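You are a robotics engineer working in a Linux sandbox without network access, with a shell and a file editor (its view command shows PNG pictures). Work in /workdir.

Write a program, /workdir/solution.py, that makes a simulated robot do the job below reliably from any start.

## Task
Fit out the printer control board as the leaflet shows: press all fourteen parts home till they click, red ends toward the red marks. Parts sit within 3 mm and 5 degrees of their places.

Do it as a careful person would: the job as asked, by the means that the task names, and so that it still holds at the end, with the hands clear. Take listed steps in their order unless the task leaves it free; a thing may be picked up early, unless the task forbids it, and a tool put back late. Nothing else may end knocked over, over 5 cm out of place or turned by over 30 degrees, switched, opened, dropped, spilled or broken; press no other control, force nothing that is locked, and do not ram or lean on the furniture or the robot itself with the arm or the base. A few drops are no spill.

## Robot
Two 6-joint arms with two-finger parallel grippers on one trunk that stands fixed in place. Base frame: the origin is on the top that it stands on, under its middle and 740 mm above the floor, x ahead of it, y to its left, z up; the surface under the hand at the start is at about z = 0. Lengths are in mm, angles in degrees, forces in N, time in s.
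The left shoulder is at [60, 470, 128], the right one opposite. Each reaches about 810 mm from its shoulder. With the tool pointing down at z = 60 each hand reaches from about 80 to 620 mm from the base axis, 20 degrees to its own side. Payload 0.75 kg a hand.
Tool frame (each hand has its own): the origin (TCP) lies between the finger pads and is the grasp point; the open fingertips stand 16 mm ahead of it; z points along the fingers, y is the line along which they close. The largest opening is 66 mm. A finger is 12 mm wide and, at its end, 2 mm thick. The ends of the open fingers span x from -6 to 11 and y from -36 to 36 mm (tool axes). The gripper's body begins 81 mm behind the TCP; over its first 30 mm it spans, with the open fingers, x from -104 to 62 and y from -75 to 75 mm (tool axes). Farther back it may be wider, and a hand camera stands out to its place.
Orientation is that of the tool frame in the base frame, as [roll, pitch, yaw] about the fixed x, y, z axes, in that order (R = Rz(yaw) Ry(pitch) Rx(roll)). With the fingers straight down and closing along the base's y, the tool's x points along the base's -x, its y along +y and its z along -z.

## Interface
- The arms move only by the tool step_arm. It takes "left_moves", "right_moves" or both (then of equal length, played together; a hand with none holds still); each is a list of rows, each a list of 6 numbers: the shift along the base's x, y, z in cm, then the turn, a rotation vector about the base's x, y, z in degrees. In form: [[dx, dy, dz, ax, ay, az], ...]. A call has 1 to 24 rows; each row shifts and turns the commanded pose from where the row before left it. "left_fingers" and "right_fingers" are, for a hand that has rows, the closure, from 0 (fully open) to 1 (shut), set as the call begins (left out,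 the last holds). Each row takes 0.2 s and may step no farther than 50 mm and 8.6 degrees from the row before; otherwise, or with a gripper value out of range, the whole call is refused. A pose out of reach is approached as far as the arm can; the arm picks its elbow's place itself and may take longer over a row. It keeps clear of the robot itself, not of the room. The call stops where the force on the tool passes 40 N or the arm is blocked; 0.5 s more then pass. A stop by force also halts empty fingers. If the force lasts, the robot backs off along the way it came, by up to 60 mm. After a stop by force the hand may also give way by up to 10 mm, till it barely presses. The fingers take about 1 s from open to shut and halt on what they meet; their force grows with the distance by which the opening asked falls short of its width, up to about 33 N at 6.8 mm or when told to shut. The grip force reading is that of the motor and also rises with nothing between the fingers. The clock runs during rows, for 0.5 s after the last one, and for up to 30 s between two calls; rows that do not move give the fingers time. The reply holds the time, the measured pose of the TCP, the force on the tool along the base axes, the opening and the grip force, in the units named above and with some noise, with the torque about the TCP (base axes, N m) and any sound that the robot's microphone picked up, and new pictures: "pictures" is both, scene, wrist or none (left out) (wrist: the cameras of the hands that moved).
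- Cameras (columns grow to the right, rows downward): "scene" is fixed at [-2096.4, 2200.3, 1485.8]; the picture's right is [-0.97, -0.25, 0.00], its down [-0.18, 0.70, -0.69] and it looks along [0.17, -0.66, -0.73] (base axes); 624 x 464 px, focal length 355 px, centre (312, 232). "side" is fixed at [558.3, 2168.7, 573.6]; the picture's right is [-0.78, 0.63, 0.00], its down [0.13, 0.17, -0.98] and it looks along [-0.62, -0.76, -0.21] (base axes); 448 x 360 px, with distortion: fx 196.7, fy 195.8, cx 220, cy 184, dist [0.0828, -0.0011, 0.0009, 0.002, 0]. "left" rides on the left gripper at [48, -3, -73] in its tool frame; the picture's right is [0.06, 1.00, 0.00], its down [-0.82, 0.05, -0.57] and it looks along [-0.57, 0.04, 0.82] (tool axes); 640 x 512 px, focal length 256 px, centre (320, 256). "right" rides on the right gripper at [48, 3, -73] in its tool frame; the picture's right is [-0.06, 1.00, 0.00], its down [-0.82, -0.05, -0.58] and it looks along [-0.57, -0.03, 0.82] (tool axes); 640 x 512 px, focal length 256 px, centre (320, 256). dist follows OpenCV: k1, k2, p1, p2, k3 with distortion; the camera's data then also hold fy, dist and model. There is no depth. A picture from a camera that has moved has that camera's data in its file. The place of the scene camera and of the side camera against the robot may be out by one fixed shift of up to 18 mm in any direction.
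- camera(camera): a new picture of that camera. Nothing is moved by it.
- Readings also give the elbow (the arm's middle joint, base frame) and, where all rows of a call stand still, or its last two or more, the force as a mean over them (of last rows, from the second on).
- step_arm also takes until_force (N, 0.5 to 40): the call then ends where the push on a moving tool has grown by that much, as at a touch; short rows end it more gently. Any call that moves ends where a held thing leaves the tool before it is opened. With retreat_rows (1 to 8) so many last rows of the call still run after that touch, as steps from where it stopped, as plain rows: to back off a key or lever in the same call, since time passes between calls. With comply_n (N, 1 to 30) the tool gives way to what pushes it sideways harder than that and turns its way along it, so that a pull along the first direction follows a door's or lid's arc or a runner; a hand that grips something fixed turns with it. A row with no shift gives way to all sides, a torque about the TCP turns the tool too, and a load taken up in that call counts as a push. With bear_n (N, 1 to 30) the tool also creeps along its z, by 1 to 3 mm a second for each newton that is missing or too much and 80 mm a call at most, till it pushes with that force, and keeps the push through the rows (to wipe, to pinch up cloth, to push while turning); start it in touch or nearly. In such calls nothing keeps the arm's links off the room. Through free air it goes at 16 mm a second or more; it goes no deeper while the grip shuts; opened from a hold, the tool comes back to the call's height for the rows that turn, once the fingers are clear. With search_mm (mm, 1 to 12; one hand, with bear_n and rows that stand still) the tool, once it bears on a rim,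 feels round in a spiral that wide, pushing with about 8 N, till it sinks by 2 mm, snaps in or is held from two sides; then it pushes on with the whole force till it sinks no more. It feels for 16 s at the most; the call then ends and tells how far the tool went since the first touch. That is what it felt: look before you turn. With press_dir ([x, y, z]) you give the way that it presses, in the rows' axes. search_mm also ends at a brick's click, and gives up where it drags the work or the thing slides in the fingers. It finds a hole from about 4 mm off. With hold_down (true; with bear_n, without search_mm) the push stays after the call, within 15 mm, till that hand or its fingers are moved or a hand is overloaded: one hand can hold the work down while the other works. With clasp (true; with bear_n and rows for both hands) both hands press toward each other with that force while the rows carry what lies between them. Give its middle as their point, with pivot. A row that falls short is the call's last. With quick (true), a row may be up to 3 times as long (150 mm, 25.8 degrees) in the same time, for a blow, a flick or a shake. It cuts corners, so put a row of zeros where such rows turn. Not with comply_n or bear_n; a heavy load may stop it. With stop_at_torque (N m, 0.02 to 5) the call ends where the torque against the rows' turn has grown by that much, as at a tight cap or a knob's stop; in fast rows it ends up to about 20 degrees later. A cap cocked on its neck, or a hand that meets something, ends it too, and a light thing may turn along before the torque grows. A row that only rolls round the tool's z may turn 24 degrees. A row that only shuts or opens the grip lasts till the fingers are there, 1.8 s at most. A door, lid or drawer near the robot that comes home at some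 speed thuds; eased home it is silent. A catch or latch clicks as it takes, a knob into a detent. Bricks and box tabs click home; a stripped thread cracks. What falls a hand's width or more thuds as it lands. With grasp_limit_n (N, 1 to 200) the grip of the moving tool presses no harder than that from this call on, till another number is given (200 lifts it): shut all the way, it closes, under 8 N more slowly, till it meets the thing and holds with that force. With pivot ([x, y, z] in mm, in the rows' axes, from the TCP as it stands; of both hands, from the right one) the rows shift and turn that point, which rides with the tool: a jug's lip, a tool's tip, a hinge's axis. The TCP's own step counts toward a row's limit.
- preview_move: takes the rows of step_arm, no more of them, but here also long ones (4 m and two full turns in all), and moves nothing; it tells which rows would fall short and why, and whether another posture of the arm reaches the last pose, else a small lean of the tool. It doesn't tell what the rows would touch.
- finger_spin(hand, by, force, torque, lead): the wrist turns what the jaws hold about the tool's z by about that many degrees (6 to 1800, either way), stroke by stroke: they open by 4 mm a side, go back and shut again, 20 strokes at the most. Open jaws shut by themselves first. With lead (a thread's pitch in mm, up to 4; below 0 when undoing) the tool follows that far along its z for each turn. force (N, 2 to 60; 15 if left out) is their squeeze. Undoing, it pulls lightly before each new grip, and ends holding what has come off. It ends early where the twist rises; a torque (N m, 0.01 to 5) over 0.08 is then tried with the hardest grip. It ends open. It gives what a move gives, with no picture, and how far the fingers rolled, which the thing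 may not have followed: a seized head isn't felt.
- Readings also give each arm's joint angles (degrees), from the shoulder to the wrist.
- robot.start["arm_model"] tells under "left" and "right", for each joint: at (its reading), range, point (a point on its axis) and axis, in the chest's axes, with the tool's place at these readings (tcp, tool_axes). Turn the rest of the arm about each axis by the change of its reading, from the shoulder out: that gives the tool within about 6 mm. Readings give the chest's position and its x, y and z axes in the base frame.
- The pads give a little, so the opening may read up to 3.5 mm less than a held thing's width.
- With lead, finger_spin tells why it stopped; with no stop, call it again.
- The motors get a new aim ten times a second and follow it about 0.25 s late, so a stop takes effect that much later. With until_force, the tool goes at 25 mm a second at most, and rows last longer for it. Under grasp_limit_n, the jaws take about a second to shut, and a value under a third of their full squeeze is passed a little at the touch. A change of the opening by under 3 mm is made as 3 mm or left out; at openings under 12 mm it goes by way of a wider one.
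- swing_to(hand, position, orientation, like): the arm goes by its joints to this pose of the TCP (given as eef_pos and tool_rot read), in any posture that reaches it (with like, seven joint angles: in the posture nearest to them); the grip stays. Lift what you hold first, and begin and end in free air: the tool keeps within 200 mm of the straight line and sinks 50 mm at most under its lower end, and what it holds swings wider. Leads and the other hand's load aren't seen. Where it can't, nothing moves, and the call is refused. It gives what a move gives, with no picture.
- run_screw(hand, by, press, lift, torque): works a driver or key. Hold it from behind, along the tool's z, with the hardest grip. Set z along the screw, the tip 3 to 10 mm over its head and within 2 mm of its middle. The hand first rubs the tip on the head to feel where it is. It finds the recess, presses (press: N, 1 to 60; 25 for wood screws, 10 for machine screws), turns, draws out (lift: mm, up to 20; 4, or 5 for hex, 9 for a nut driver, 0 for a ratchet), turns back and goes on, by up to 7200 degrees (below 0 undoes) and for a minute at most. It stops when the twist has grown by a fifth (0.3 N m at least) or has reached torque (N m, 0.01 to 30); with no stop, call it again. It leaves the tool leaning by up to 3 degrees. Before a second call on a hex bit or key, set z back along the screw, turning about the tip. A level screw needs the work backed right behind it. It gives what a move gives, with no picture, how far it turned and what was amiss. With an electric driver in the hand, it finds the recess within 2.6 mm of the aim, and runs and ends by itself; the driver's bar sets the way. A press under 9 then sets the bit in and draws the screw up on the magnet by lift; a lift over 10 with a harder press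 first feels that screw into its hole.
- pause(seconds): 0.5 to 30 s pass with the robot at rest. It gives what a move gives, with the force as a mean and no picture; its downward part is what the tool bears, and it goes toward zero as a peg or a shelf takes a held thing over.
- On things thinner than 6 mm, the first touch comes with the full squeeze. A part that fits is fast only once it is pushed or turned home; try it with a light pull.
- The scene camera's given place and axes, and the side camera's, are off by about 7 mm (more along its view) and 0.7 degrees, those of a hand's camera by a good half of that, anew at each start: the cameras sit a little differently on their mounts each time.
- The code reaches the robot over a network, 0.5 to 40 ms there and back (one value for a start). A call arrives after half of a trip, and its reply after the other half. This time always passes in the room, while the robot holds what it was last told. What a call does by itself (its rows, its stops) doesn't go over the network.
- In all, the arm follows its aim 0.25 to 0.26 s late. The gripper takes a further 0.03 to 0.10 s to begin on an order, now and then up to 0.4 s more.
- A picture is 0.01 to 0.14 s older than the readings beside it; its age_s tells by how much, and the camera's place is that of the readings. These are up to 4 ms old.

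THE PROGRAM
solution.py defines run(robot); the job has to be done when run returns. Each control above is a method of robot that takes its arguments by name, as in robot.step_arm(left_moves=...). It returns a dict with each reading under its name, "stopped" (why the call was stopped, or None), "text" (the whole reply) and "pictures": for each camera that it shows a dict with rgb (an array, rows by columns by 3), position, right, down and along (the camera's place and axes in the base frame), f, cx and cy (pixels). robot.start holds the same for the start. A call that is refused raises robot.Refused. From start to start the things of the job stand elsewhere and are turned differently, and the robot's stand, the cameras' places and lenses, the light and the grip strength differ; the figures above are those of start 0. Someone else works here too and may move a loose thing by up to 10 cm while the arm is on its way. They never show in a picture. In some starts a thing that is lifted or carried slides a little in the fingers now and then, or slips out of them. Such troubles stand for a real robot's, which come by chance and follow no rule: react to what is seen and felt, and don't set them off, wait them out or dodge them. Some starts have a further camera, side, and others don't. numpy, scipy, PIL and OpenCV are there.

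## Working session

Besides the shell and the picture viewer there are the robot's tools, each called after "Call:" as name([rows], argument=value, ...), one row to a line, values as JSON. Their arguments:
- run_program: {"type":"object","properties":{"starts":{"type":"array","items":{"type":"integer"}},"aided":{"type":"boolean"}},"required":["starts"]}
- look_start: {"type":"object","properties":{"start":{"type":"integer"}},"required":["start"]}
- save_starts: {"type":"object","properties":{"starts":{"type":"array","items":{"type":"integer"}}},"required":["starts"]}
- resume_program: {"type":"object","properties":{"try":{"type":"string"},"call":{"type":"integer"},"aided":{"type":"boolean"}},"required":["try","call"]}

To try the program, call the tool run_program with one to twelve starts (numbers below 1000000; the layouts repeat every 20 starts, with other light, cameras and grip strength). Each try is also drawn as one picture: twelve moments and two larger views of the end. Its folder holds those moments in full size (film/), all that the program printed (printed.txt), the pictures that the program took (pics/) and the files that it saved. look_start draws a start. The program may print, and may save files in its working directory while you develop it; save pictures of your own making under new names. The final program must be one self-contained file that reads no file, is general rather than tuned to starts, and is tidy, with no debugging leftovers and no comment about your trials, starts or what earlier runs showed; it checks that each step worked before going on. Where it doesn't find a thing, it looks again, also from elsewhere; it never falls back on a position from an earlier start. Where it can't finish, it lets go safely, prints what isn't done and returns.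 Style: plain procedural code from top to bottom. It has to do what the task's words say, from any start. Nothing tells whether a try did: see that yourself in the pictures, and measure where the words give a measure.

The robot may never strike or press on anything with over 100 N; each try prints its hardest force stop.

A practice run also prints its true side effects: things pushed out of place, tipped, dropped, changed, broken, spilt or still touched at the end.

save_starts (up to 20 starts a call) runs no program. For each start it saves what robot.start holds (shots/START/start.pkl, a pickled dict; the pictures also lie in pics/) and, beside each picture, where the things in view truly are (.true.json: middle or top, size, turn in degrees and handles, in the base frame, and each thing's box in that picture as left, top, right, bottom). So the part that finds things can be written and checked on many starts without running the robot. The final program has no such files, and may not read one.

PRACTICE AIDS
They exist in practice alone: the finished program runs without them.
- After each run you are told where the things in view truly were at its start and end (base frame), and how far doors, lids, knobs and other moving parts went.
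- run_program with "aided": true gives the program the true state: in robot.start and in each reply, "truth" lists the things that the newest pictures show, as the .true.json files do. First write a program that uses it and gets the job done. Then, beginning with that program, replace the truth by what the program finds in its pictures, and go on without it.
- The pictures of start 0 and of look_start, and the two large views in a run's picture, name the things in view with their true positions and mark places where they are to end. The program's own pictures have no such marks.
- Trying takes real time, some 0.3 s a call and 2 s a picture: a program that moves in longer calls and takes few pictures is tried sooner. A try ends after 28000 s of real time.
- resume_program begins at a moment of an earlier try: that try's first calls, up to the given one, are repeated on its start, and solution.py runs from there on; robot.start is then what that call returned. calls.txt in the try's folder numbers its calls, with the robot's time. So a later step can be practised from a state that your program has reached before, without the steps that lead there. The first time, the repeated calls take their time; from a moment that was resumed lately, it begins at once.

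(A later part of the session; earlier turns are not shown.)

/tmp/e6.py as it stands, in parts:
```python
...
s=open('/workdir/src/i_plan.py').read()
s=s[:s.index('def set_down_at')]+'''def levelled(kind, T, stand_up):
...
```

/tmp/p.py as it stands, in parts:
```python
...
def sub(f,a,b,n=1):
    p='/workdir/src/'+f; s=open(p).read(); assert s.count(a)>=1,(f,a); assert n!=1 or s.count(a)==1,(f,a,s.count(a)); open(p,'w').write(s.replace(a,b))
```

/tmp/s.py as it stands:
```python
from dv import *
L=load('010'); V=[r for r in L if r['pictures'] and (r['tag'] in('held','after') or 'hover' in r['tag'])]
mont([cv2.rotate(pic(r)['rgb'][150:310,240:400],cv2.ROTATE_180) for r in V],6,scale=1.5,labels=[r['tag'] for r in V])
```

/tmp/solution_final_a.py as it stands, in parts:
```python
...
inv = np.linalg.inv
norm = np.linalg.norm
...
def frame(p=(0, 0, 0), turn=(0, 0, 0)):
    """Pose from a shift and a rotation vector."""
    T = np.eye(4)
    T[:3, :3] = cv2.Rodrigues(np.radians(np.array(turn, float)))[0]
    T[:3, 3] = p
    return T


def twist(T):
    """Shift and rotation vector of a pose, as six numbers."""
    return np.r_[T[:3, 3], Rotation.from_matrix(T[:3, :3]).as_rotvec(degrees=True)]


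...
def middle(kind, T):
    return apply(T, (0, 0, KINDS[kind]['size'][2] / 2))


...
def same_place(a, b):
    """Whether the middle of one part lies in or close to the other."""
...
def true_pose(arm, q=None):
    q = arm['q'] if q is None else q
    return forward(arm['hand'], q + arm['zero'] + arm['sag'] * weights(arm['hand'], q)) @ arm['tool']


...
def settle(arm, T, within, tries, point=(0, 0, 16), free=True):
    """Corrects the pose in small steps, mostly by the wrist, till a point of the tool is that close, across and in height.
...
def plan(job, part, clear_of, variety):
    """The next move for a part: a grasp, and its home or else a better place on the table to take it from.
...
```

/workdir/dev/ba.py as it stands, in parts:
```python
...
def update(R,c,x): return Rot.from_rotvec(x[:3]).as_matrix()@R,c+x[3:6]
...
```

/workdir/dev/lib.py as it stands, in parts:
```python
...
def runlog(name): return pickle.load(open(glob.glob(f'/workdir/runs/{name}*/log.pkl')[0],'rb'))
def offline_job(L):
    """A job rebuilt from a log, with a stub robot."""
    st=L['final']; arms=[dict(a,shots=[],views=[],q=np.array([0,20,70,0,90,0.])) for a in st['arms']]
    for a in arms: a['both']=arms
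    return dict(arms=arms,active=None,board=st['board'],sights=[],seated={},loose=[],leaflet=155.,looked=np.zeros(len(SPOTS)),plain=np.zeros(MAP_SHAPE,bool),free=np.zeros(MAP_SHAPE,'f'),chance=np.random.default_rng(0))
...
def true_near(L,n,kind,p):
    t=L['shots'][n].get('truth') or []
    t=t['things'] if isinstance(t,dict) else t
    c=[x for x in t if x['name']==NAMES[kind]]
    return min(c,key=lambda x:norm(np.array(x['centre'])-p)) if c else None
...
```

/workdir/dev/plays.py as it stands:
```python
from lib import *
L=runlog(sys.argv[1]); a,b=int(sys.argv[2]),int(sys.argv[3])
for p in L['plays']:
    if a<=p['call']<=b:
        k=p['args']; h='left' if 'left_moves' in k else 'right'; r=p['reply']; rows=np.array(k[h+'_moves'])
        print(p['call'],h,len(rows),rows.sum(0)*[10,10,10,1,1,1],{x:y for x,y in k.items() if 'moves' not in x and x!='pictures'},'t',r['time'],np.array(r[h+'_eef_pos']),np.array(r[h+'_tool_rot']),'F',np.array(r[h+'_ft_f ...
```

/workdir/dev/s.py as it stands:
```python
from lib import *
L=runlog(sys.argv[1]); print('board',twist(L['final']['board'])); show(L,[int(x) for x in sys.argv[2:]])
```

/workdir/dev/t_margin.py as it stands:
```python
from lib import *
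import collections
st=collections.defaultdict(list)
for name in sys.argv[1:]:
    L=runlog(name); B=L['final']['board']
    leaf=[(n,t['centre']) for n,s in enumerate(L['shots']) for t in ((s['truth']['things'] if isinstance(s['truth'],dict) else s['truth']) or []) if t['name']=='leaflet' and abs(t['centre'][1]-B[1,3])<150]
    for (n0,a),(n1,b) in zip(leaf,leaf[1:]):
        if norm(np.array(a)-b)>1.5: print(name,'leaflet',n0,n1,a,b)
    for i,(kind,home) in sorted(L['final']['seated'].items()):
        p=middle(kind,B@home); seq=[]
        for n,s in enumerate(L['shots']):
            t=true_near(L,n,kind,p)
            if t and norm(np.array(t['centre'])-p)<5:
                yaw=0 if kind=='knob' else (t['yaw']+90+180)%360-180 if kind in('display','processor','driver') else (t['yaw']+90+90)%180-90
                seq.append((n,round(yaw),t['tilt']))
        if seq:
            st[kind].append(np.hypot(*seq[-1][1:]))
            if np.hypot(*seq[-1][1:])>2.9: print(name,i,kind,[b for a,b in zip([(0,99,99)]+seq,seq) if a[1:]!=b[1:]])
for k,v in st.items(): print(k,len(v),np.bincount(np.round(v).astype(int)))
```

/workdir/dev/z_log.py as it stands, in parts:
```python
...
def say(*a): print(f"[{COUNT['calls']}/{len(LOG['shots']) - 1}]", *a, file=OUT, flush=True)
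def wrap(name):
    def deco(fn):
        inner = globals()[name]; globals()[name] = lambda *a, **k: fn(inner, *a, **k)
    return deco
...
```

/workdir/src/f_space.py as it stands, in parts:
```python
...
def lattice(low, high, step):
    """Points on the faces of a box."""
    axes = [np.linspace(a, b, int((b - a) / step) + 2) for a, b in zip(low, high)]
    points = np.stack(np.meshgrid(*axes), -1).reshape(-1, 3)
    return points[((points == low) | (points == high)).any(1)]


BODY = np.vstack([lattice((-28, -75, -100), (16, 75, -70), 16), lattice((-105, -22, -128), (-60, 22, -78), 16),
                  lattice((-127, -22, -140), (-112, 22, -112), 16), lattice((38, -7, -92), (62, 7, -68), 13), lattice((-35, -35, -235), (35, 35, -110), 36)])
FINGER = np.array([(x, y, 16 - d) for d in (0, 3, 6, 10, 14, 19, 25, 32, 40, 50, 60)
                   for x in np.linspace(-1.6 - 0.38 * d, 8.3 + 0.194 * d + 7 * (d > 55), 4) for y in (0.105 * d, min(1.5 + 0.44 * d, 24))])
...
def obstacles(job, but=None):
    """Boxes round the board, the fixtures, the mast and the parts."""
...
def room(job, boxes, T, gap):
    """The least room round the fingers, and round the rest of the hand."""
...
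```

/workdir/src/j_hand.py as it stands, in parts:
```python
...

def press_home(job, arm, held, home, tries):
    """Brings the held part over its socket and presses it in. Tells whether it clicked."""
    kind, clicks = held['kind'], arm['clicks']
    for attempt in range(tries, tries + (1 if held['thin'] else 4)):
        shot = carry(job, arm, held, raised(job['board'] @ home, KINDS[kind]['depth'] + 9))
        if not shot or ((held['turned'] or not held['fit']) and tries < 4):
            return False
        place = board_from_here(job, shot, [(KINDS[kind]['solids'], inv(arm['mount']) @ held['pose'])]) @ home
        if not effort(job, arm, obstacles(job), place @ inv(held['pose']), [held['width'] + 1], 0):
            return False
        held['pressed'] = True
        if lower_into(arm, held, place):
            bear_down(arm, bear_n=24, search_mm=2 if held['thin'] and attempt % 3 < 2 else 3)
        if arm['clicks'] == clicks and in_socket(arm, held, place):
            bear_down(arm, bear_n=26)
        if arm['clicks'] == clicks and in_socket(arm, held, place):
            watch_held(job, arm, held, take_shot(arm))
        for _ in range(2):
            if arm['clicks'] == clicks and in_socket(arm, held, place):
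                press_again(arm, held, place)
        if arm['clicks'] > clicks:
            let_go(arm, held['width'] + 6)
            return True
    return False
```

```bash
cd /workdir && head -5 /tmp/after.txt; tail -2 /tmp/after.txt; tail -1 /tmp/before.txt; cat py; cat > dev/t_plan5.py <<'E'
from lib import *
L=runlog('027_start93'); s=L['shots'][100]; job=offline_job(L); st=s['state']; part=s['found']
job.update(board=st['board'],leaflet=st['leaflet'],seated=dict(st['seated']),loose=[p for p in st['loose'] if not same_place(p,part)]+[part],free=L['job']['free'])
o=plan(job,part,[],0); T=job['board']@o['home']@o['grip']; print(o['cost'],o['arm']['hand'],T,room(job,obstacles(job,part),T,22),job['leaflet'])
E
./py dev/t_plan5.py
```

```text
None
None
None
None
start78 0.1 0.7 0.4 0.5 0.4 0.6 7.1s 3.9 7.6s 4.7 0.2 0.1 0.1 5.3 5.0 0.1
start92 0.8 0.2 0.4 0.4 0.4 0.5 6.9s 4.0 4.1 6.7s 3.6 0.1 2.6 0.0 0.1 0.6 0.3
start93 0.4 1.5 1.5 0.1 0.2 0.2 7.0s 4.3 6.8s 6.8s 3.9 1.7 5.5 0.0 3.4 0.0 0.2
start93 0.4 1.5 1.5 0.1 0.2 0.2 7.0s 4.3 6.8s 6.8s 3.9 1.7 5.5 0.0 3.4 0.0 0.2
#!/bin/bash
export PYTHONPATH=/workdir/dev:$PYTHONPATH OMP_NUM_THREADS=1 OPENBLAS_NUM_THREADS=1
exec python3 "$@"
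3.4407419144128273 right [[   0.76    0.      0.64  370.41]
 [  -0.     -1.      0.   -237.99]
 [   0.64   -0.     -0.76   45.09]
 [   0.      0.      0.      1.  ]] (np.float64(3.137957178968117), np.float64(23.748600006103516)) 179.0
```

```bash
cd /workdir && for x in "022_start68 8" "022_start68 9" "025_start88 9" "025_start88 6" "022_start75 7"; do set -- $x; echo "-- $x"; awk -v a="==== $2 " 'index($0,"====")&&!index($0,a){p=0} index($0,a){p=1} p' runs/$1/trace.txt | grep -E "pick|press" | tail -3 | cut -c1-170; done; grep -n -i -B2 -A3 "40 N" runs/028_start206/calls.txt | cut -c1-220 | head; head -3 runs/028_start206/calls.txt | cut -c1-200
```

```text
-- 022_start68 8
[213/73] pick left w 22 gap 37 tilt 50 cost 4.2 home tip [-0.  0. 16.]
[225/76]   press True 3 [-0.  -0.5  6.8 -0.   0.1 -0.1] [ 0.4  0.4  1.  -1.5  2.2 -1.6] 20.8 [ 0.5  3.1 -2. ]
-- 022_start68 9
[230/78] pick left w 16 gap 31 tilt 50 cost 4.6 home tip [-0. -0. 16.]
[248/81]   press True 3 [ 0.   0.9  7.7  0.  -0.5 -0.1] [ 0.5  0.8  0.9  0.3 -3.8 -0.7] 14.8 [-2.6  0.4  0.8]
-- 025_start88 9
[260/83] pick left w 16 gap 31 tilt 50 cost 4.6 home tip [ 0.  0. 16.]
[274/86]   press True 3 [-0.4  0.6  7.6  0.  -0.1  0.3] [-0.6  0.6  1.2  0.3 -3.5 -0.1] 14.8 [0.9 2.4 2.2]
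-- 025_start88 6
[168/58] pick right w 19 gap 34 tilt 0 cost 6.9 [240.   30.    2.3] tip [ 0.  -2.8 13.5]
[183/63] pick left w 19 gap 34 tilt 50 cost 3.8 home tip [ 0.   1.1 13.5]
[200/66]   press True 2 [ 0.2 -0.9  6.9 -0.4 -0.5 -0.1] [-0.  -1.6 -0.6 -1.8  1.2  3.3] 17.9 [-1.1  1.8  0.4]
-- 022_start75 7
[211/72] pick left w 19 gap 34 tilt 1 cost 7.5 [240.  120.    3.4] tip [-0.1 -3.  13.3]
[228/77] pick right w 19 gap 34 tilt 50 cost 4.6 home tip [ 0.   1.1 13.5]
[246/80]   press True 2 [-0.1  0.3  7.1 -0.5  0.2 -0.1] [-0.7 -0.5  0.1 -2.5 -1.7 -2.9] 17.8 [ 0.  -5.6 -0.9]
1 5.4 s step_arm
2 6.5 s step_arm
3 11.5 s step_arm
```

```bash
cd /workdir && cat > dev/t_askew.py <<'E'
from lib import *
import re,collections
rows=collections.defaultdict(list)
for name in sys.argv[1:]:
    L=runlog(name); B=L['final']['board']; est={}; i=None
    for l in open(f'/workdir/runs/{name}/trace.txt'):
        if '====' in l: i=int(l.split('====')[1].split()[0])
        if 'press True' in l or 'straight' in l: est[i]=np.array(re.findall(r'\[([^\]]*)\]',l)[2].split(),float)
    for i,(kind,home) in L['final']['seated'].items():
        p=middle(kind,B@home)
        for n,s in enumerate(L['shots']):
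            t=true_near(L,n,kind,p)
            if t and norm(np.array(t['centre'])-p)<5 and i in est and i in s['state']['seated']:
                yaw=0 if kind=='knob' else (t['yaw']+90+180)%360-180 if kind in('display','processor','driver') else (t['yaw']+90+90)%180-90
                rows[kind].append((norm(est[i][3:5]),t['tilt'],est[i][5],yaw)); break
for k,v in rows.items():
    v=np.array(v); big=np.hypot(v[:,0],v[:,2])>2.5
    print(k,len(v),'true max of the rest',np.hypot(v[~big,1],v[~big,3]).max().round(1),'| est tilt/true, est yaw/true:',*[f'{a:.0f}/{b:.0f},{c:.0f}/{d:.0f}' for a,b,c,d in v[big]])
E
./py dev/t_askew.py $(cd runs; ls -d 018_start* 02[0-2]_start* 025_start* 027_start*)
```

```text
display 44 true max of the rest 2.0 | est tilt/true, est yaw/true: 3/1,0/0 3/0,0/1 5/1,-0/0
processor 41 true max of the rest 2.2 | est tilt/true, est yaw/true: 3/2,0/0 4/2,0/0 3/2,-0/0 4/2,-1/0 3/1,0/0 3/2,0/0 3/2,0/0 3/2,0/0 5/2,-0/0
driver 158 true max of the rest 1.0 | est tilt/true, est yaw/true: 3/0,-0/0 3/0,-0/0 4/0,-0/0 4/0,-0/0 3/0,-0/0 4/0,-0/0 5/0,-0/0 4/0,-0/0 3/0,0/0 4/0,0/0 5/0,0/0 4/0,0/0 3/0,-0/0 5/0,-0/0 2/0,0/0 3/0,0/0 4/0,-0/0 3/0,0/0 5/0,-0/0 3/0,-0/0 4/0,0/0 5/0,-0/0 3/0,1/0 4/0,-0/0 4/0,0/0 4/0,2/0 3/0,-0/0 3/0,-0/0 4/0,-1/-1 3/0,0/1 3/0,-0/-1 3/0,1/0 2/0,1/1 3/0,-0/0 4/0,0/0 5/0,-1/0 6/0,2/0 3/0,0/0 3/0,0/0 4/0,0/0 4/0,-0/0 3/0,-0/0 3/0,-0/0 3/0,0/0 3/0,0/0 4/0,0/0 3/0,0/0 3/0,-0/0 4/0,-0/0 3/0,0/0 3/0,1/0 3/0,0/0 3/0,-0/0 3/0,0/0 4/0,-0/0 3/0,0/0 4/0,-0/0 3/0,-0/0 3/0,-0/0 4/0,-0/0 3/0,-0/0 3/0,0/0 4/0,0/0 3/0,-0/0 3/0,0/0 3/0,-0/0 3/0,-0/0 3/0,0/0 4/0,-0/0 3/0,-0/0 3/0,-0/0 3/0,-0/0 3/0,0/0 4/0,0/0 5/0,-0/0
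relay 86 true max of the rest 4.0 | est tilt/true, est yaw/true: 3/2,0/0 3/2,-0/0 3/2,-0/0 3/2,1/1 4/1,1/1 3/1,0/0 3/3,-1/-2 6/4,1/1 5/3,1/1 4/2,-0/0 3/2,1/1 4/2,-0/0 3/2,0/0 4/4,-1/-2 5/3,0/0 4/2,0/1 3/2,-0/0 3/2,0/1 4/3,-1/-1 5/1,0/1 2/2,1/1 3/3,-2/-2 4/3,-1/-1 4/4,-0/0 2/2,2/2
yellow fuse 44 true max of the rest 3.0 | est tilt/true, est yaw/true: 5/4,-0/-1 5/1,-0/0 6/1,-0/-1 4/1,0/1 5/3,1/-1 4/1,-1/-1 3/3,-0/-1 3/1,1/2 7/1,1/1 3/1,2/2 3/3,-0/0 3/1,1/1 4/1,1/0 3/1,-1/0 3/0,-0/-1 2/0,-2/-1 2/1,2/1 2/0,1/1 3/0,1/1 2/0,1/1 3/1,0/1 3/1,-3/-3 3/0,-0/0 4/0,1/1 2/0,-1/-1 3/2,1/1 3/0,-0/0 2/0,-1/-1 3/0,2/1
red fuse 43 true max of the rest 2.0 | est tilt/true, est yaw/true: 3/3,2/3 2/0,-2/-3 3/2,1/1 3/2,-1/-1 2/0,-2/-2 3/0,-2/-2 4/3,1/1 2/0,2/2 3/0,-0/1 4/0,2/1 3/1,-1/-1 3/0,-0/0 3/0,-1/-1 2/1,3/3 4/0,1/1 3/1,0/0
knob 44 true max of the rest 0.0 | est tilt/true, est yaw/true: 4/0,-0/0 3/0,-0/0 3/0,1/0 3/0,0/0 4/0,0/0 3/0,0/0 5/0,0/0
terminal 87 true max of the rest 1.0 | est tilt/true, est yaw/true: 3/0,0/0 3/0,-2/-1 3/0,-0/0 4/0,0/0 3/0,0/0 5/0,0/0 3/0,0/0 3/0,-0/0 3/0,0/0 3/0,-0/0 4/0,0/0 3/0,0/0 3/0,0/1 3/0,0/0 4/0,0/0 3/0,0/0 4/0,-0/0 4/0,-0/0 4/0,-1/-1
```

```bash
cd /workdir && python3 - <<'E'
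import sys; sys.path.insert(0,'/tmp')
from p import sub
sub('f_space.py', """lattice((-127, -22, -140), (-112, 22, -112), 16), lattice((38, -7, -92), (62, 7, -68), 13), lattice((-35""", """lattice((-127, -22, -140), (-112, 22, -112), 16), lattice((38, -7, -92), (62, 7, -68), 13),
                  lattice((-35""")
sub('j_hand.py', '''def press_home(job''', '''def straighten(arm, held, place):
    """Turns a part on blades back square, where the push has left it askew in the play of its socket.
    Only half of a tilt is taken back, since the rest lies between the part and the pads."""
    now = true_pose(arm) @ held['pose']
    askew = twist(inv(place) @ now)[3:]
    if norm(askew) > 2:
        settle(arm, now @ frame(turn=-askew * (0.55, 0.55, 1)) @ inv(held['pose']), (1.5, 1), 2, held['pose'][:3, 3], False)


def press_home(job''')
sub('j_hand.py', '''        if arm['clicks'] > clicks:
            let_go''', '''        if arm['clicks'] > clicks:
            if kind in ('relay', 'red fuse', 'yellow fuse'):
                straighten(arm, held, place)
            let_go''')
E
cat >> dev/z_log.py <<'E'
@wrap('straighten')
def _(inner, arm, held, place):
    off = lambda: twist(inv(place) @ true_pose(arm) @ held['pose'])
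    before, n = off(), COUNT['calls']; inner(arm, held, place)
    if COUNT['calls'] > n: say('  straight', held['kind'], before, off(), arm['force']); SUM.append('straight')
E
./mk dev/z_log.py
```

```text
1802 solution.py
```

Call:
run_program(starts=[128,133,146,140,95,141], aided=true)

```text
start 128: the program ran to its end; ended at 1094 s after 322 calls; force stops 0; side effects: none; picture: runs/029_start128/film.png
truly, at the start (base frame, mm): stepper driver middle [516.0, 231.0, 12.0], turned 51.0 degrees; stepper driver middle [373.0, 190.0, 14.0], turned -156.0 degrees; stepper driver middle [248.0, 86.0, 14.0], turned -154.0 degrees; plug-in relay middle [339.0, 136.0, 10.0], turned -180.0 degrees; terminal block middle [311.0, -289.0, 12.0], turned 29.0 degrees; terminal block middle [463.0, -119.0, 14.0], turned 54.0 degrees; processor module middle [427.0, 233.0, 9.0], turned -106.0 degrees; display module middle [244.0, -62.0, 10.0], turned -20.0 degrees; scrap tray middle [350.0, 333.0, 13.0], turned -90.0 degrees; leaflet middle [623.0, -20.0, 133.0], turned -90.0 degrees; worn gear middle [405.0, 487.0, 9.0], turned -90.0 degrees
truly, at the end (base frame, mm): stepper driver middle [379.0, -42.0, 34.0], turned -90.0 degrees; stepper driver middle [379.0, 73.0, 34.0], turned -90.0 degrees; stepper driver middle [379.0, 35.0, 34.0], turned -90.0 degrees; stepper driver middle [379.0, -3.0, 34.0], turned -90.0 degrees; red fuse middle [341.0, 78.0, 31.0], turned 90.0 degrees; plug-in relay middle [335.0, 40.0, 37.0], turned 90.0 degrees; yellow fuse middle [307.0, 78.0, 31.0], turned 90.0 degrees; plug-in relay middle [303.0, 39.0, 37.0], turned 90.0 degrees; terminal block middle [347.0, -86.0, 33.0], turned -90.0 degrees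; terminal block middle [385.0, -86.0, 33.0], turned 90.0 degrees; terminal block middle [309.0, -87.0, 33.0], turned 90.0 degrees; processor module middle [343.0, -29.0, 29.0], turned -90.0 degrees; display module middle [303.0, -10.0, 30.0], turned -90.0 degrees; menu knob middle [303.0, -55.0, 37.0], turned 114.0 degrees; leaflet middle [623.0, -20.0, 133.0], turned -90.0 degrees; scrap tray middle [350.0, 333.0, 13.0], turned -90.0 degrees
All fourteen parts clicked home and show in their sockets.
|0 !the held thing back LOSS |6 gone straight |7 straight |9 straight
cpu 197 pics 109 seated 14

start 133: the program ran to its end; ended at 1079 s after 343 calls; force stops 0; side effects: none; picture: runs/029_start133/film.png
truly, at the start (base frame, mm): stepper driver middle [433.0, -87.0, 14.0], turned -128.0 degrees; stepper driver middle [459.0, 169.0, 14.0], turned -19.0 degrees; plug-in relay middle [337.0, -286.0, 13.0], turned -146.0 degrees; yellow fuse middle [483.0, -135.0, 5.0], turned -152.0 degrees; plug-in relay middle [476.0, 80.0, 17.0], turned 92.0 degrees; terminal block middle [336.0, -419.0, 7.0], turned 155.0 degrees; processor module middle [449.0, -15.0, 9.0], turned 25.0 degrees; display module middle [374.0, -12.0, 10.0], turned 172.0 degrees; menu knob middle [250.0, 17.0, 10.0], turned 25.0 degrees; scrap tray middle [350.0, 183.0, 13.0], turned -90.0 degrees; leaflet middle [620.0, -155.0, 133.0], turned -91.0 degrees; worn gear middle [405.0, 338.0, 9.0], turned -90.0 degrees; leaflet middle [619.0, 368.0, 133.0], turned -90.0 degrees
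truly, at the end (base frame, mm): stepper driver middle [379.0, -192.0, 34.0], turned -90.0 degrees; stepper driver middle [379.0, -153.0, 34.0], turned -90.0 degrees; stepper driver middle [379.0, -77.0, 34.0], turned -90.0 degrees; stepper driver middle [379.0, -116.0, 34.0], turned -90.0 degrees; red fuse middle [341.0, -73.0, 31.0], turned 91.0 degrees; plug-in relay middle [303.0, -111.0, 37.0], turned 90.0 degrees; yellow fuse middle [307.0, -72.0, 31.0], turned 89.0 degrees; plug-in relay middle [335.0, -110.0, 37.0], turned 90.0 degrees; terminal block middle [347.0, -236.0, 33.0], turned 90.0 degrees; terminal block middle [309.0, -237.0, 33.0], turned 90.0 degrees; terminal block middle [385.0, -237.0, 33.0], turned -90.0 degrees; processor module middle [343.0, -178.0, 28.0], turned -90.0 degrees; display module middle [303.0, -160.0, 29.0], turned -90.0 degrees; menu knob middle [303.0, -204.0, 37.0], turned 27.0 degrees; leaflet middle [620.0, -155.0, 133.0], turned -91.0 degrees; scrap tray middle [350.0, 183.0, 13.0], turned -90.0 degrees
All fourteen parts clicked home and show in their sockets.
|2 noclick |6 stage straight |7 straight |8 straight |9 straight |11 stage
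cpu 178 pics 110 seated 14

start 146: the program ran to its end; ended at 1222 s after 374 calls; force stops 0; side effects: none; picture: runs/029_start146/film.png
truly, at the start (base frame, mm): stepper driver middle [225.0, 211.0, 14.0], turned -4.0 degrees; stepper driver middle [366.0, 128.0, 14.0], turned -137.0 degrees; stepper driver middle [212.0, 137.0, 14.0], turned -112.0 degrees; plug-in relay middle [322.0, 126.0, 17.0], turned -53.0 degrees; yellow fuse middle [337.0, 176.0, 5.0], turned 139.0 degrees; plug-in relay middle [482.0, 248.0, 15.0], turned -123.0 degrees; terminal block middle [212.0, -173.0, 17.0], turned -109.0 degrees; terminal block middle [380.0, -2.0, 14.0], turned -171.0 degrees; menu knob middle [418.0, -117.0, 10.0], turned 106.0 degrees; scrap tray middle [300.0, 333.0, 13.0], turned -90.0 degrees; leaflet middle [564.0, -40.0, 133.0], turned -90.0 degrees; worn gear middle [355.0, 488.0, 9.0], turned -90.0 degrees; leaflet middle [568.0, 518.0, 133.0], turned -90.0 degrees; cooling fan middle [330.0, 638.0, 7.0], turned -90.0 degrees
truly, at the end (base frame, mm): stepper driver middle [329.0, 73.0, 34.0], turned -90.0 degrees; stepper driver middle [329.0, -3.0, 34.0], turned -90.0 degrees; stepper driver middle [329.0, -41.0, 34.0], turned -90.0 degrees; stepper driver middle [329.0, 35.0, 34.0], turned -90.0 degrees; red fuse middle [291.0, 77.0, 31.0], turned -89.0 degrees; plug-in relay middle [253.0, 40.0, 37.0], turned 90.0 degrees; yellow fuse middle [257.0, 77.0, 31.0], turned -90.0 degrees; plug-in relay middle [285.0, 40.0, 37.0], turned -90.0 degrees; terminal block middle [259.0, -86.0, 33.0], turned -90.0 degrees; terminal block middle [335.0, -86.0, 33.0], turned 90.0 degrees; terminal block middle [297.0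, -86.0, 33.0], turned 90.0 degrees; processor module middle [293.0, -29.0, 29.0], turned -90.0 degrees; display module middle [253.0, -11.0, 29.0], turned -90.0 degrees; menu knob middle [253.0, -54.0, 37.0], turned 110.0 degrees; scrap tray middle [300.0, 333.0, 13.0], turned -90.0 degrees; leaflet middle [564.0, -40.0, 133.0], turned -90.0 degrees
All fourteen parts clicked home and show in their sockets.
|2 gone |6 unfit stage unfit |7 stage unfit noclick back |8 unfit unfit back unfit straight
cpu 191 pics 126 seated 14

start 140: the program ran to its end; ended at 1274 s after 393 calls; force stops 0; side effects: none; picture: runs/029_start140/film.png
truly, at the start (base frame, mm): stepper driver middle [431.0, 158.0, 14.0], turned -162.0 degrees; stepper driver middle [467.0, -51.0, 14.0], turned -103.0 degrees; red fuse middle [323.0, -194.0, 4.0], turned -13.0 degrees; plug-in relay middle [410.0, 279.0, 17.0], turned -4.0 degrees; plug-in relay middle [443.0, 115.0, 10.0], turned -60.0 degrees; terminal block middle [428.0, -181.0, 14.0], turned -18.0 degrees; processor module middle [260.0, -212.0, 8.0], turned -70.0 degrees; scrap tray middle [350.0, 383.0, 13.0], turned -90.0 degrees; leaflet middle [602.0, 40.0, 133.0], turned -90.0 degrees; worn gear middle [405.0, 538.0, 9.0], turned -90.0 degrees
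truly, at the end (base frame, mm): stepper driver middle [379.0, 122.0, 34.0], turned -90.0 degrees; stepper driver middle [379.0, 85.0, 34.0], turned -90.0 degrees; stepper driver middle [379.0, 9.0, 34.0], turned -90.0 degrees; stepper driver middle [379.0, 46.0, 34.0], turned -90.0 degrees; red fuse middle [341.0, 128.0, 31.0], turned 90.0 degrees; plug-in relay middle [303.0, 90.0, 37.0], turned 90.0 degrees; yellow fuse middle [307.0, 128.0, 31.0], turned 92.0 degrees; plug-in relay middle [335.0, 90.0, 37.0], turned -90.0 degrees; terminal block middle [385.0, -37.0, 33.0], turned 90.0 degrees; terminal block middle [347.0, -37.0, 33.0], turned -90.0 degrees; terminal block middle [309.0, -37.0, 33.0], turned -90.0 degrees; processor module middle [343.0, 22.0, 29.0], turned -90.0 degrees; display module middle [303.0, 39.0, 29.0], turned -90.0 degrees; menu knob middle [303.0, -5.0, 37.0], turned 43.0 degrees; leaflet middle [602.0, 40.0, 133.0], turned -90.0 degrees; scrap tray middle [350.0, 383.0, 13.0], turned -90.0 degrees
All fourteen parts clicked home and show in their sockets.
|6 stage straight |7 stage nopick gone stage straight |8 unfit stage unfit straight
cpu 204 pics 125 seated 14

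start 95: the program ran to its end; ended at 1283 s after 390 calls; force stops 0; side effects: none; picture: runs/029_start95/film.png
truly, at the start (base frame, mm): stepper driver middle [378.0, 158.0, 14.0], turned -79.0 degrees; stepper driver middle [218.0, 133.0, 14.0], turned 33.0 degrees; stepper driver middle [322.0, 165.0, 14.0], turned 67.0 degrees; stepper driver middle [257.0, 135.0, 14.0], turned -179.0 degrees; red fuse middle [210.0, -29.0, 5.0], turned -3.0 degrees; plug-in relay middle [442.0, 252.0, 17.0], turned -57.0 degrees; yellow fuse middle [181.0, 40.0, 3.0], turned -99.0 degrees; plug-in relay middle [248.0, -62.0, 17.0], turned -60.0 degrees; terminal block middle [164.0, -294.0, 12.0], turned -3.0 degrees; terminal block middle [130.0, -64.0, 12.0], turned -14.0 degrees; terminal block middle [231.0, 30.0, 14.0], turned 58.0 degrees; processor module middle [442.0, -60.0, 9.0], turned -173.0 degrees; display module middle [164.0, 219.0, 8.0], turned -70.0 degrees; menu knob middle [98.0, 48.0, 8.0], turned -98.0 degrees; worn gear middle [405.0, 438.0, 9.0], turned -90.0 degrees; scrap tray middle [350.0, 283.0, 13.0], turned -90.0 degrees
truly, at the end (base frame, mm): stepper driver middle [379.0, 23.0, 34.0], turned -90.0 degrees; stepper driver middle [379.0, -91.0, 34.0], turned -90.0 degrees; stepper driver middle [379.0, -15.0, 34.0], turned -90.0 degrees; stepper driver middle [379.0, -53.0, 34.0], turned -90.0 degrees; red fuse middle [341.0, 28.0, 31.0], turned 90.0 degrees; plug-in relay middle [335.0, -10.0, 37.0], turned -90.0 degrees; yellow fuse middle [307.0, 28.0, 31.0], turned 91.0 degrees; plug-in relay middle [303.0, -11.0, 37.0], turned -90.0 degrees; terminal block middle [309.0, -137.0, 33.0], turned -90.0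 degrees; terminal block middle [347.0, -137.0, 33.0], turned -90.0 degrees; terminal block middle [385.0, -137.0, 33.0], turned 90.0 degrees; processor module middle [343.0, -78.0, 29.0], turned -90.0 degrees; display module middle [303.0, -61.0, 29.0], turned -89.0 degrees; menu knob middle [303.0, -104.0, 37.0], turned -94.0 degrees; new gear middle [215.0, 352.0, 9.0], turned -90.0 degrees; scrap tray middle [350.0, 283.0, 13.0], turned -90.0 degrees
All fourteen parts clicked home and show in their sockets.
|0 unfit unfit back unfit |1 stage |6 straight |7 stage nopick nopick nopick straight |11 unfit stage
cpu 208 pics 133 seated 14

start 141: the program ran to its end; ended at 1213 s after 400 calls; force stops 0; side effects: none; picture: runs/029_start141/film.png
truly, at the start (base frame, mm): stepper driver middle [486.0, 97.0, 12.0], turned 148.0 degrees; stepper driver middle [451.0, -3.0, 14.0], turned -177.0 degrees; plug-in relay middle [383.0, 254.0, 17.0], turned 38.0 degrees; yellow fuse middle [483.0, -96.0, 5.0], turned 157.0 degrees; plug-in relay middle [293.0, 221.0, 17.0], turned -44.0 degrees; terminal block middle [505.0, 46.0, 9.0], turned -163.0 degrees; terminal block middle [472.0, -55.0, 14.0], turned 60.0 degrees; terminal block middle [282.0, -204.0, 12.0], turned 80.0 degrees; display module middle [243.0, 58.0, 10.0], turned 13.0 degrees; scrap tray middle [350.0, 383.0, 13.0], turned -90.0 degrees; leaflet middle [616.0, 66.0, 133.0], turned -89.0 degrees; worn gear middle [405.0, 538.0, 9.0], turned -90.0 degrees
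truly, at the end (base frame, mm): stepper driver middle [379.0, 47.0, 34.0], turned -90.0 degrees; stepper driver middle [379.0, 9.0, 34.0], turned -90.0 degrees; stepper driver middle [379.0, 123.0, 34.0], turned -90.0 degrees; stepper driver middle [379.0, 85.0, 34.0], turned -90.0 degrees; red fuse middle [341.0, 128.0, 31.0], turned 90.0 degrees; plug-in relay middle [335.0, 89.0, 37.0], turned 90.0 degrees; yellow fuse middle [307.0, 128.0, 31.0], turned -91.0 degrees; plug-in relay middle [303.0, 90.0, 37.0], turned 90.0 degrees; terminal block middle [385.0, -36.0, 33.0], turned -90.0 degrees; terminal block middle [347.0, -36.0, 33.0], turned 90.0 degrees; terminal block middle [309.0, -36.0, 33.0], turned 90.0 degrees; processor module middle [343.0, 22.0, 28.0], turned -90.0 degrees; display module middle [303.0, 39.0, 29.0], turned -90.0 degrees; menu knob middle [303.0, -4.0, 37.0], turned -52.0 degrees; scrap tray middle [350.0, 383.0, 13.0], turned -90.0 degrees; leaflet middle [616.0, 66.0, 133.0], turned -89.0 degrees
All fourteen parts clicked home and show in their sockets.
|4 slid2 |6 stage straight |7 stage |8 unfit |9 unfit |11 stage
cpu 188 pics 118 seated 14
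```

```bash
cd /workdir && ./py dev/t_margin.py $(cd runs; ls -d 029_start*); grep -h straight runs/029*/trace.txt | cut -c1-150; sed -n 1,14p runs/029_start128/trace.txt | cut -c1-200; grep -B1 NOPICK runs/029_start95/trace.txt runs/029_start140/trace.txt -h | cut -c1-150
```

```text
display 6 [2 4]
driver 19 [19]
red fuse 5 [2 3]
yellow fuse 5 [0 5]
relay 9 [3 6]
terminal 13 [13]
processor 4 [0 3 1]
knob 4 [4]
[196/72]   straight red fuse [-0.1 -0.7  0.1 -2.1 -0.3 -2.8] [-0.2 -0.6  0.1 -1.  -0.6  0.2] [ 3.5 21.5 -2.5]
[214/77]   straight yellow fuse [ 0.4 -0.8 -0.5 -2.7 -2.1 -0.1] [ 0.4 -0.6 -0.3 -1.4 -0.7  0.2] [ -2.9 -14.5   3.4]
[260/87]   straight relay [ 0.6  0.4  0.9  1.1 -2.6  0.9] [ 0.6  0.2  0.6  0.5 -0.8  0.2] [-8.1  5.6  1.2]
[185/66]   straight red fuse [ 0.2 -2.   1.2 -2.5 -0.8 -0.6] [ 0.2 -2.   1.3 -2.5 -0.2  0.1] [-0.5  2.8  2.1]
[214/72]   straight yellow fuse [-0.4 -0.7 -0.8 -3.2  3.6 -0.3] [-0.1 -0.8 -0.7 -1.4  2.  -0.1] [-2.5 17.7  0.4]
[235/77]   straight relay [-0.7 -0.6 -0.2 -0.9  2.5  0.1] [-0.7 -0.5 -0.2 -0.9  2.5  0.2] [-2.9  3.2 -1.9]
[252/82]   straight relay [ 0.7 -0.8  0.6 -0.7 -2.5  0.5] [ 0.6 -0.7  0.7 -0.2 -2.2  0. ] [-1.8 -2.8  2.5]
[197/66]   straight red fuse [ 0.1 -1.6  0.3 -3.7  0.9  1.4] [ 0.  -1.5  0.3 -1.7  0.8  0.2] [ 3.5 -9.4 -6. ]
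[260/87]   straight yellow fuse [ 0.  -0.7  0.4 -2.2  1.2  1.8] [ 0.1 -0.7  0.4 -2.   0.2  0.9] [-1.4  2.7  2.5]
[292/98]   straight relay [-0.1 -0.3  0.1 -1.5  0.9 -2. ] [-0.   0.  -0.  -0.5  0.6 -0.2] [-3.9 11.7  1.4]
[215/68]   straight red fuse [ 0.3 -1.9 -0.5 -2.4  0.2  0.8] [ 0.2 -1.8 -0.4 -1.   0.1 -0.2] [ 0.3 -4.7 -4.5]
[275/98]   straight relay [-0.5  0.5  1.1 -2.   2.6 -1.4] [-0.6  0.6  1.1 -0.9  1.3 -0.3] [-2.2 10.8  0.7]
[208/75]   straight red fuse [ 0.8 -0.6  0.2 -3.  -0.1 -1.2] [ 0.8 -0.3  0.3 -1.1  0.1 -0.1] [ 1.2  6.8 -2.6]
[258/95]   straight yellow fuse [ 0.2 -1.1  0.9 -2.   0.6  1.6] [ 0.2 -1.   1.  -1.9 -0.2  0.8] [-1.4  2.4  2.3]
[46/25] ==== 0 display
[48/27] examine right display [246.4 -56.2   7.4] t9.4 -> display [245.9 -58.1   8.5] t12.0
[48/27] pick right w 46 gap 52 tilt 8 cost 2.8 home tip [-0.  -0.   3.5]
[55/29]   held fit 0.64 [] [-0.4  0.4  0. ]   tip [0.2 1.3 7.5] gap 44.9
[56/29]     [] stopped in row 12 (right hand): the held thing left the tool; the commanded pose is now the measured one
[56/29]   BACK
[56/29]   LOSS
[61/33] examine right display [239.4 -16.2   7. ] t9.8 -> display [238.9 -18.2   7.9] t11.6
[61/33] pick right w 46 gap 61 tilt 0 cost 0.2 home tip [-0.  -0.   3.5]
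[68/35]   held fit 0.60 [] [-0.1 -0.3  0.1]   tip [0.1 0.7 4.3] gap 44.9
[69/36]   held fit 0.60 match 0.77  [0. 0. 0.]   tip [0.1 0.7 4.3] gap 44.9
[77/36]   press True 3 [-0.1  0.3  5.1 -0.   0.5  0.2] [-0.1  0.5 -1.5  0.9  2.  -0. ] 44.9 [0.4 2.  1.9]
[79/36] ==== 1 processor
[83/38] examine left processor [425.4 237.7   5.7] t10.0 -> processor [425.2 238.3   7. ] t11.3
[227/82] pick left w 19 gap 34 tilt 50 cost 3.7 home tip [ 0.   1.1 13.5]
[229/83]  NOPICK [65.9, 65.9, 33.8, 33.8]
--
[231/85] pick left w 19 gap 34 tilt 50 cost 3.9 home tip [ 0.   1.1 13.5]
[233/86]  NOPICK [65.9, 65.9, 33.8, 33.8]
--
[236/88] pick left w 19 gap 34 tilt 50 cost 3.6 home tip [ 0.   1.1 13.5]
[238/89]  NOPICK [65.9, 65.9, 33.8, 33.8]
--
[221/73] pick left w 19 gap 34 tilt 50 cost 3.3 home tip [ 0.   1.1 13.5]
[223/74]  NOPICK [65.3, 65.3, 34.6, 34.6]
```

```bash
cd /workdir && ./py dev/plays.py 029_start128 49 56 | cut -c1-200; ./py dev/s.py 029_start128 26 27 28 29 ; python3 - <<'E'
import glob,re,numpy as np
rows=[]
for f in sorted(glob.glob('/workdir/runs/01[678]_*/trace.txt')+glob.glob('/workdir/runs/02*/trace.txt')):
    ls=open(f).read().split('\n'); kind=None
    for i,l in enumerate(ls):
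        if '====' in l: kind=l.split('====')[1].split(None,1)[1]
        if '] pick ' in l and 'held' in ls[i+1] and 'tip' in l and kind in('display','processor'):
            a=np.array(l.split('tip [')[1].split(']')[0].split(),float); b=np.array(ls[i+1].split('tip [')[1].split(']')[0].split(),float)
            rows.append((round(b[2],1),round(b[2]-a[2],1),f.split('/')[-2],kind,any('LOSS' in x for x in ls[i:i+7])))
print(len(rows),np.percentile([r[0] for r in rows],[5,50,90,97])); print(*sorted(rows)[-7:],sep='\n'); print([r for r in rows if r[-1]])
E
```

```text
49 right 24 [ 27.61  -1.11  53.7   27.08  24.08 -80.88] {'right_fingers': 0.21212121212121215} t 278.5 [237.2 -70.  125.7] [-167.2   -1.   -72.2] F [ -4.4 -10.1  -2.2] gap 51.9 
50 right 20 [  9.41   2.7  -87.33   7.3   12.24 -39.81] {'right_fingers': 0.21212121212121215} t 283.0 [247.9 -66.   41.7] [-178.9    6.2 -113.4] F [0.9 2.3 5.1] gap 51.9 
51 right 7 [ -1.44   1.48 -21.56  -0.03  -0.28   0.12] {} t 285.1 [248.7 -63.7  25.9] [-179.     6.3 -113.7] F [-0.4 -0.4 18. ] gap 51.9 
52 right 2 [-0.94 -0.93 -4.88 -0.17 -0.16  0.35] {} t 286.0 [248.5 -63.7  25.6] [-178.3    6.7 -113.7] F [-2.4 -7.  18.6] gap 51.7 
53 right 2 [ 1.41 -0.88 -1.25  0.08  0.49 -0.06] {} t 286.9 [248.5 -63.8  25.6] [-178.3    6.7 -113.5] F [-2.9 -5.6 22.7] gap 51.9 
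54 right 2 [ 3.47  2.55 -0.03  0.21  0.41 -0.12] {} t 287.9 [248.7 -63.8  25.9] [-179.2    6.7 -113.9] F [-10.8 -16.4  23.8] gap 51.5 
55 right 2 [0. 0. 0. 0. 0. 0.] {'right_fingers': 1.0} t 289.0 [250.6 -63.9  24.5] [-179.4    6.6 -113.3] F [ -8.6 -18.   18.2] gap 44.9 
56 right 23 [ 63.2   52.92  43.62   1.42  -3.03 -70.36] {} t 292.3 [282.8 -32.7  97.5] [-178.9    6.3 -146.2] F [2.6 5.5 2.3] gap 0.0 
board [346.49   2.07  17.92  -0.     0.1    0.66]
29 display mine [248.  -58.1   8.2] tilt 0 true-mine [-2.  -4.9  1.8] tilt 0 yaw -20.0
177 [2.08  3.4   4.7   5.916]
(np.float64(5.7), np.float64(2.7), '018_start55', 'processor', False)
(np.float64(6.0), np.float64(2.5), '018_start52', 'display', False)
(np.float64(6.6), np.float64(3.1), '022_start68', 'display', False)
(np.float64(7.2), np.float64(3.7), '017_start35', 'processor', False)
(np.float64(7.5), np.float64(4.0), '029_start128', 'display', True)
(np.float64(7.9), np.float64(4.4), '021_start76', 'display', False)
(np.float64(9.0), np.float64(5.5), '017_start36', 'display', False)
[(np.float64(2.5), np.float64(-1.0), '025_start85', 'processor', True), (np.float64(7.5), np.float64(4.0), '029_start128', 'display', True)]
```

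View /tmp/a.png

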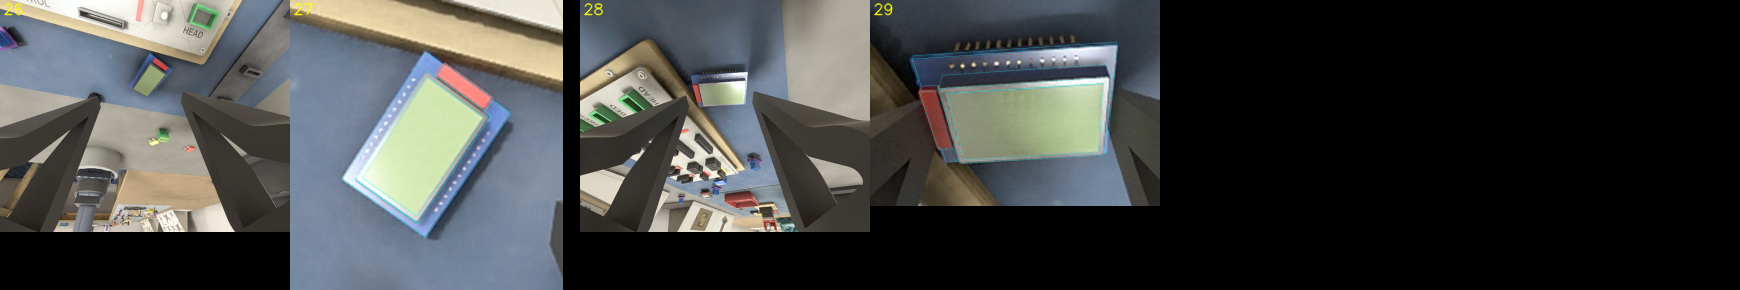

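```bash
cd /workdir && python3 - <<'E'
import glob,re,numpy as np
rows=[]
for f in sorted(glob.glob('/workdir/runs/01[678]_*/trace.txt')+glob.glob('/workdir/runs/02*/trace.txt')):
    ls=open(f).read().split('\n'); kind=None
    for i,l in enumerate(ls):
        if '====' in l: kind=l.split('====')[1].split(None,1)[1]
        if '] pick ' in l and 'held' in ls[i+1] and 'tip' in l and kind in('display','processor'):
            b=np.array(ls[i+1].split('tip [')[1].split(']')[0].split(),float); w,g=map(float,re.search(r'w (\S+) gap (\S+)',l).groups())
            if b[2]>5.2 or g-w<8 : rows.append((round(float(b[2]),1),f.split('/')[-2],l.split('pick ')[1].split(' tip')[0], ls[i-1].split('->')[1]))
print(*sorted(rows),sep='\n')
E
```

```text
(2.7, '021_start68', 'right w 46 gap 52 tilt 8 cost 3.0 home', ' display [245.6 -58.2   8.1] t10.4')
(2.8, '017_start40', 'right w 52 gap 58 tilt 3 cost 1.1 home', ' processor [ 255.2 -214.7    7.9] t11.9')
(2.9, '029_start140', 'right w 52 gap 58 tilt 3 cost 1.1 home', ' processor [ 255.5 -214.8    7.3] t10.8')
(2.9, '029_start141', 'left w 46 gap 52 tilt 0 cost 2.8 home', ' display [247.3  57.5  10.1] t9.5')
(3.2, '025_start81', 'right w 46 gap 52 tilt 8 cost 2.5 home', ' display [247.   57.3  10.7] t10.2')
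(3.4, '018_start48', 'right w 46 gap 52 tilt 8 cost 2.6 home', ' display [245.3 -57.6   8.6] t11.9')
(3.5, '020_start61', 'left w 46 gap 52 tilt 0 cost 2.7 home', ' display [247.2  57.5  10.4] t10.5')
(3.8, '025_start85', 'right w 52 gap 58 tilt 16 cost 1.3 home', ' processor [ 386.9 -198.     8.6] t10.4')
(4.3, '016_start28', 'right w 46 gap 52 tilt 8 cost 2.6 home', ' display [245.5 -57.7   8.2] t11.3')
(4.3, '025_start88', 'right w 46 gap 52 tilt 24 cost 2.5 home', ' display [245.5 -57.6   8.7] t11.5')
(4.6, '017_start41', 'left w 46 gap 52 tilt 0 cost 2.6 home', ' display [248.4  57.3   9.4] t12.9')
(5.3, '018_start54', 'right w 52 gap 66 tilt 0 cost 0.3 home', ' processor [ 101.9 -143.8    6.5] t9.2')
(5.4, '020_start59', 'left w 52 gap 66 tilt 24 cost 4.4 [225.   45.    7.1]', ' processor [542.  104.7   5.2] t9.5')
(5.5, '025_start87', 'left w 46 gap 61 tilt 24 cost 2.3 home', ' display [471.6  25.6  10.4] t10.3')
(5.7, '018_start55', 'right w 26 gap 41 tilt 0 cost 3.7 [ 105.  -150.     5.2]', ' processor [443.2 -62.1   8.8] t11.7')
(5.7, '021_start73', 'right w 52 gap 62 tilt 16 cost 1.5 home', ' processor [446.6 -15.4   9.3] t10.9')
(6.0, '018_start52', 'left w 46 gap 61 tilt 0 cost 0.6 home', ' display [ 65.6 -90.6   6.8] t11.8')
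(6.6, '022_start68', 'right w 46 gap 52 tilt 8 cost 3.1 home', ' display [245.6 -58.2   8.1] t10.4')
(7.2, '017_start35', 'right w 52 gap 58 tilt 1 cost 2.6 home', ' processor [442.9 -62.    8.9] t10.9')
(7.5, '029_start128', 'right w 46 gap 52 tilt 8 cost 2.8 home', ' display [245.9 -58.1   8.5] t12.0')
(7.9, '021_start76', 'right w 46 gap 52 tilt 8 cost 4.4 home', ' display [ 436.1 -157.     8.1] t11.8')
(9.0, '017_start36', 'right w 46 gap 56 tilt 8 cost 0.9 home', ' display [ 434.4 -156.7    7.2] t9.9')
```

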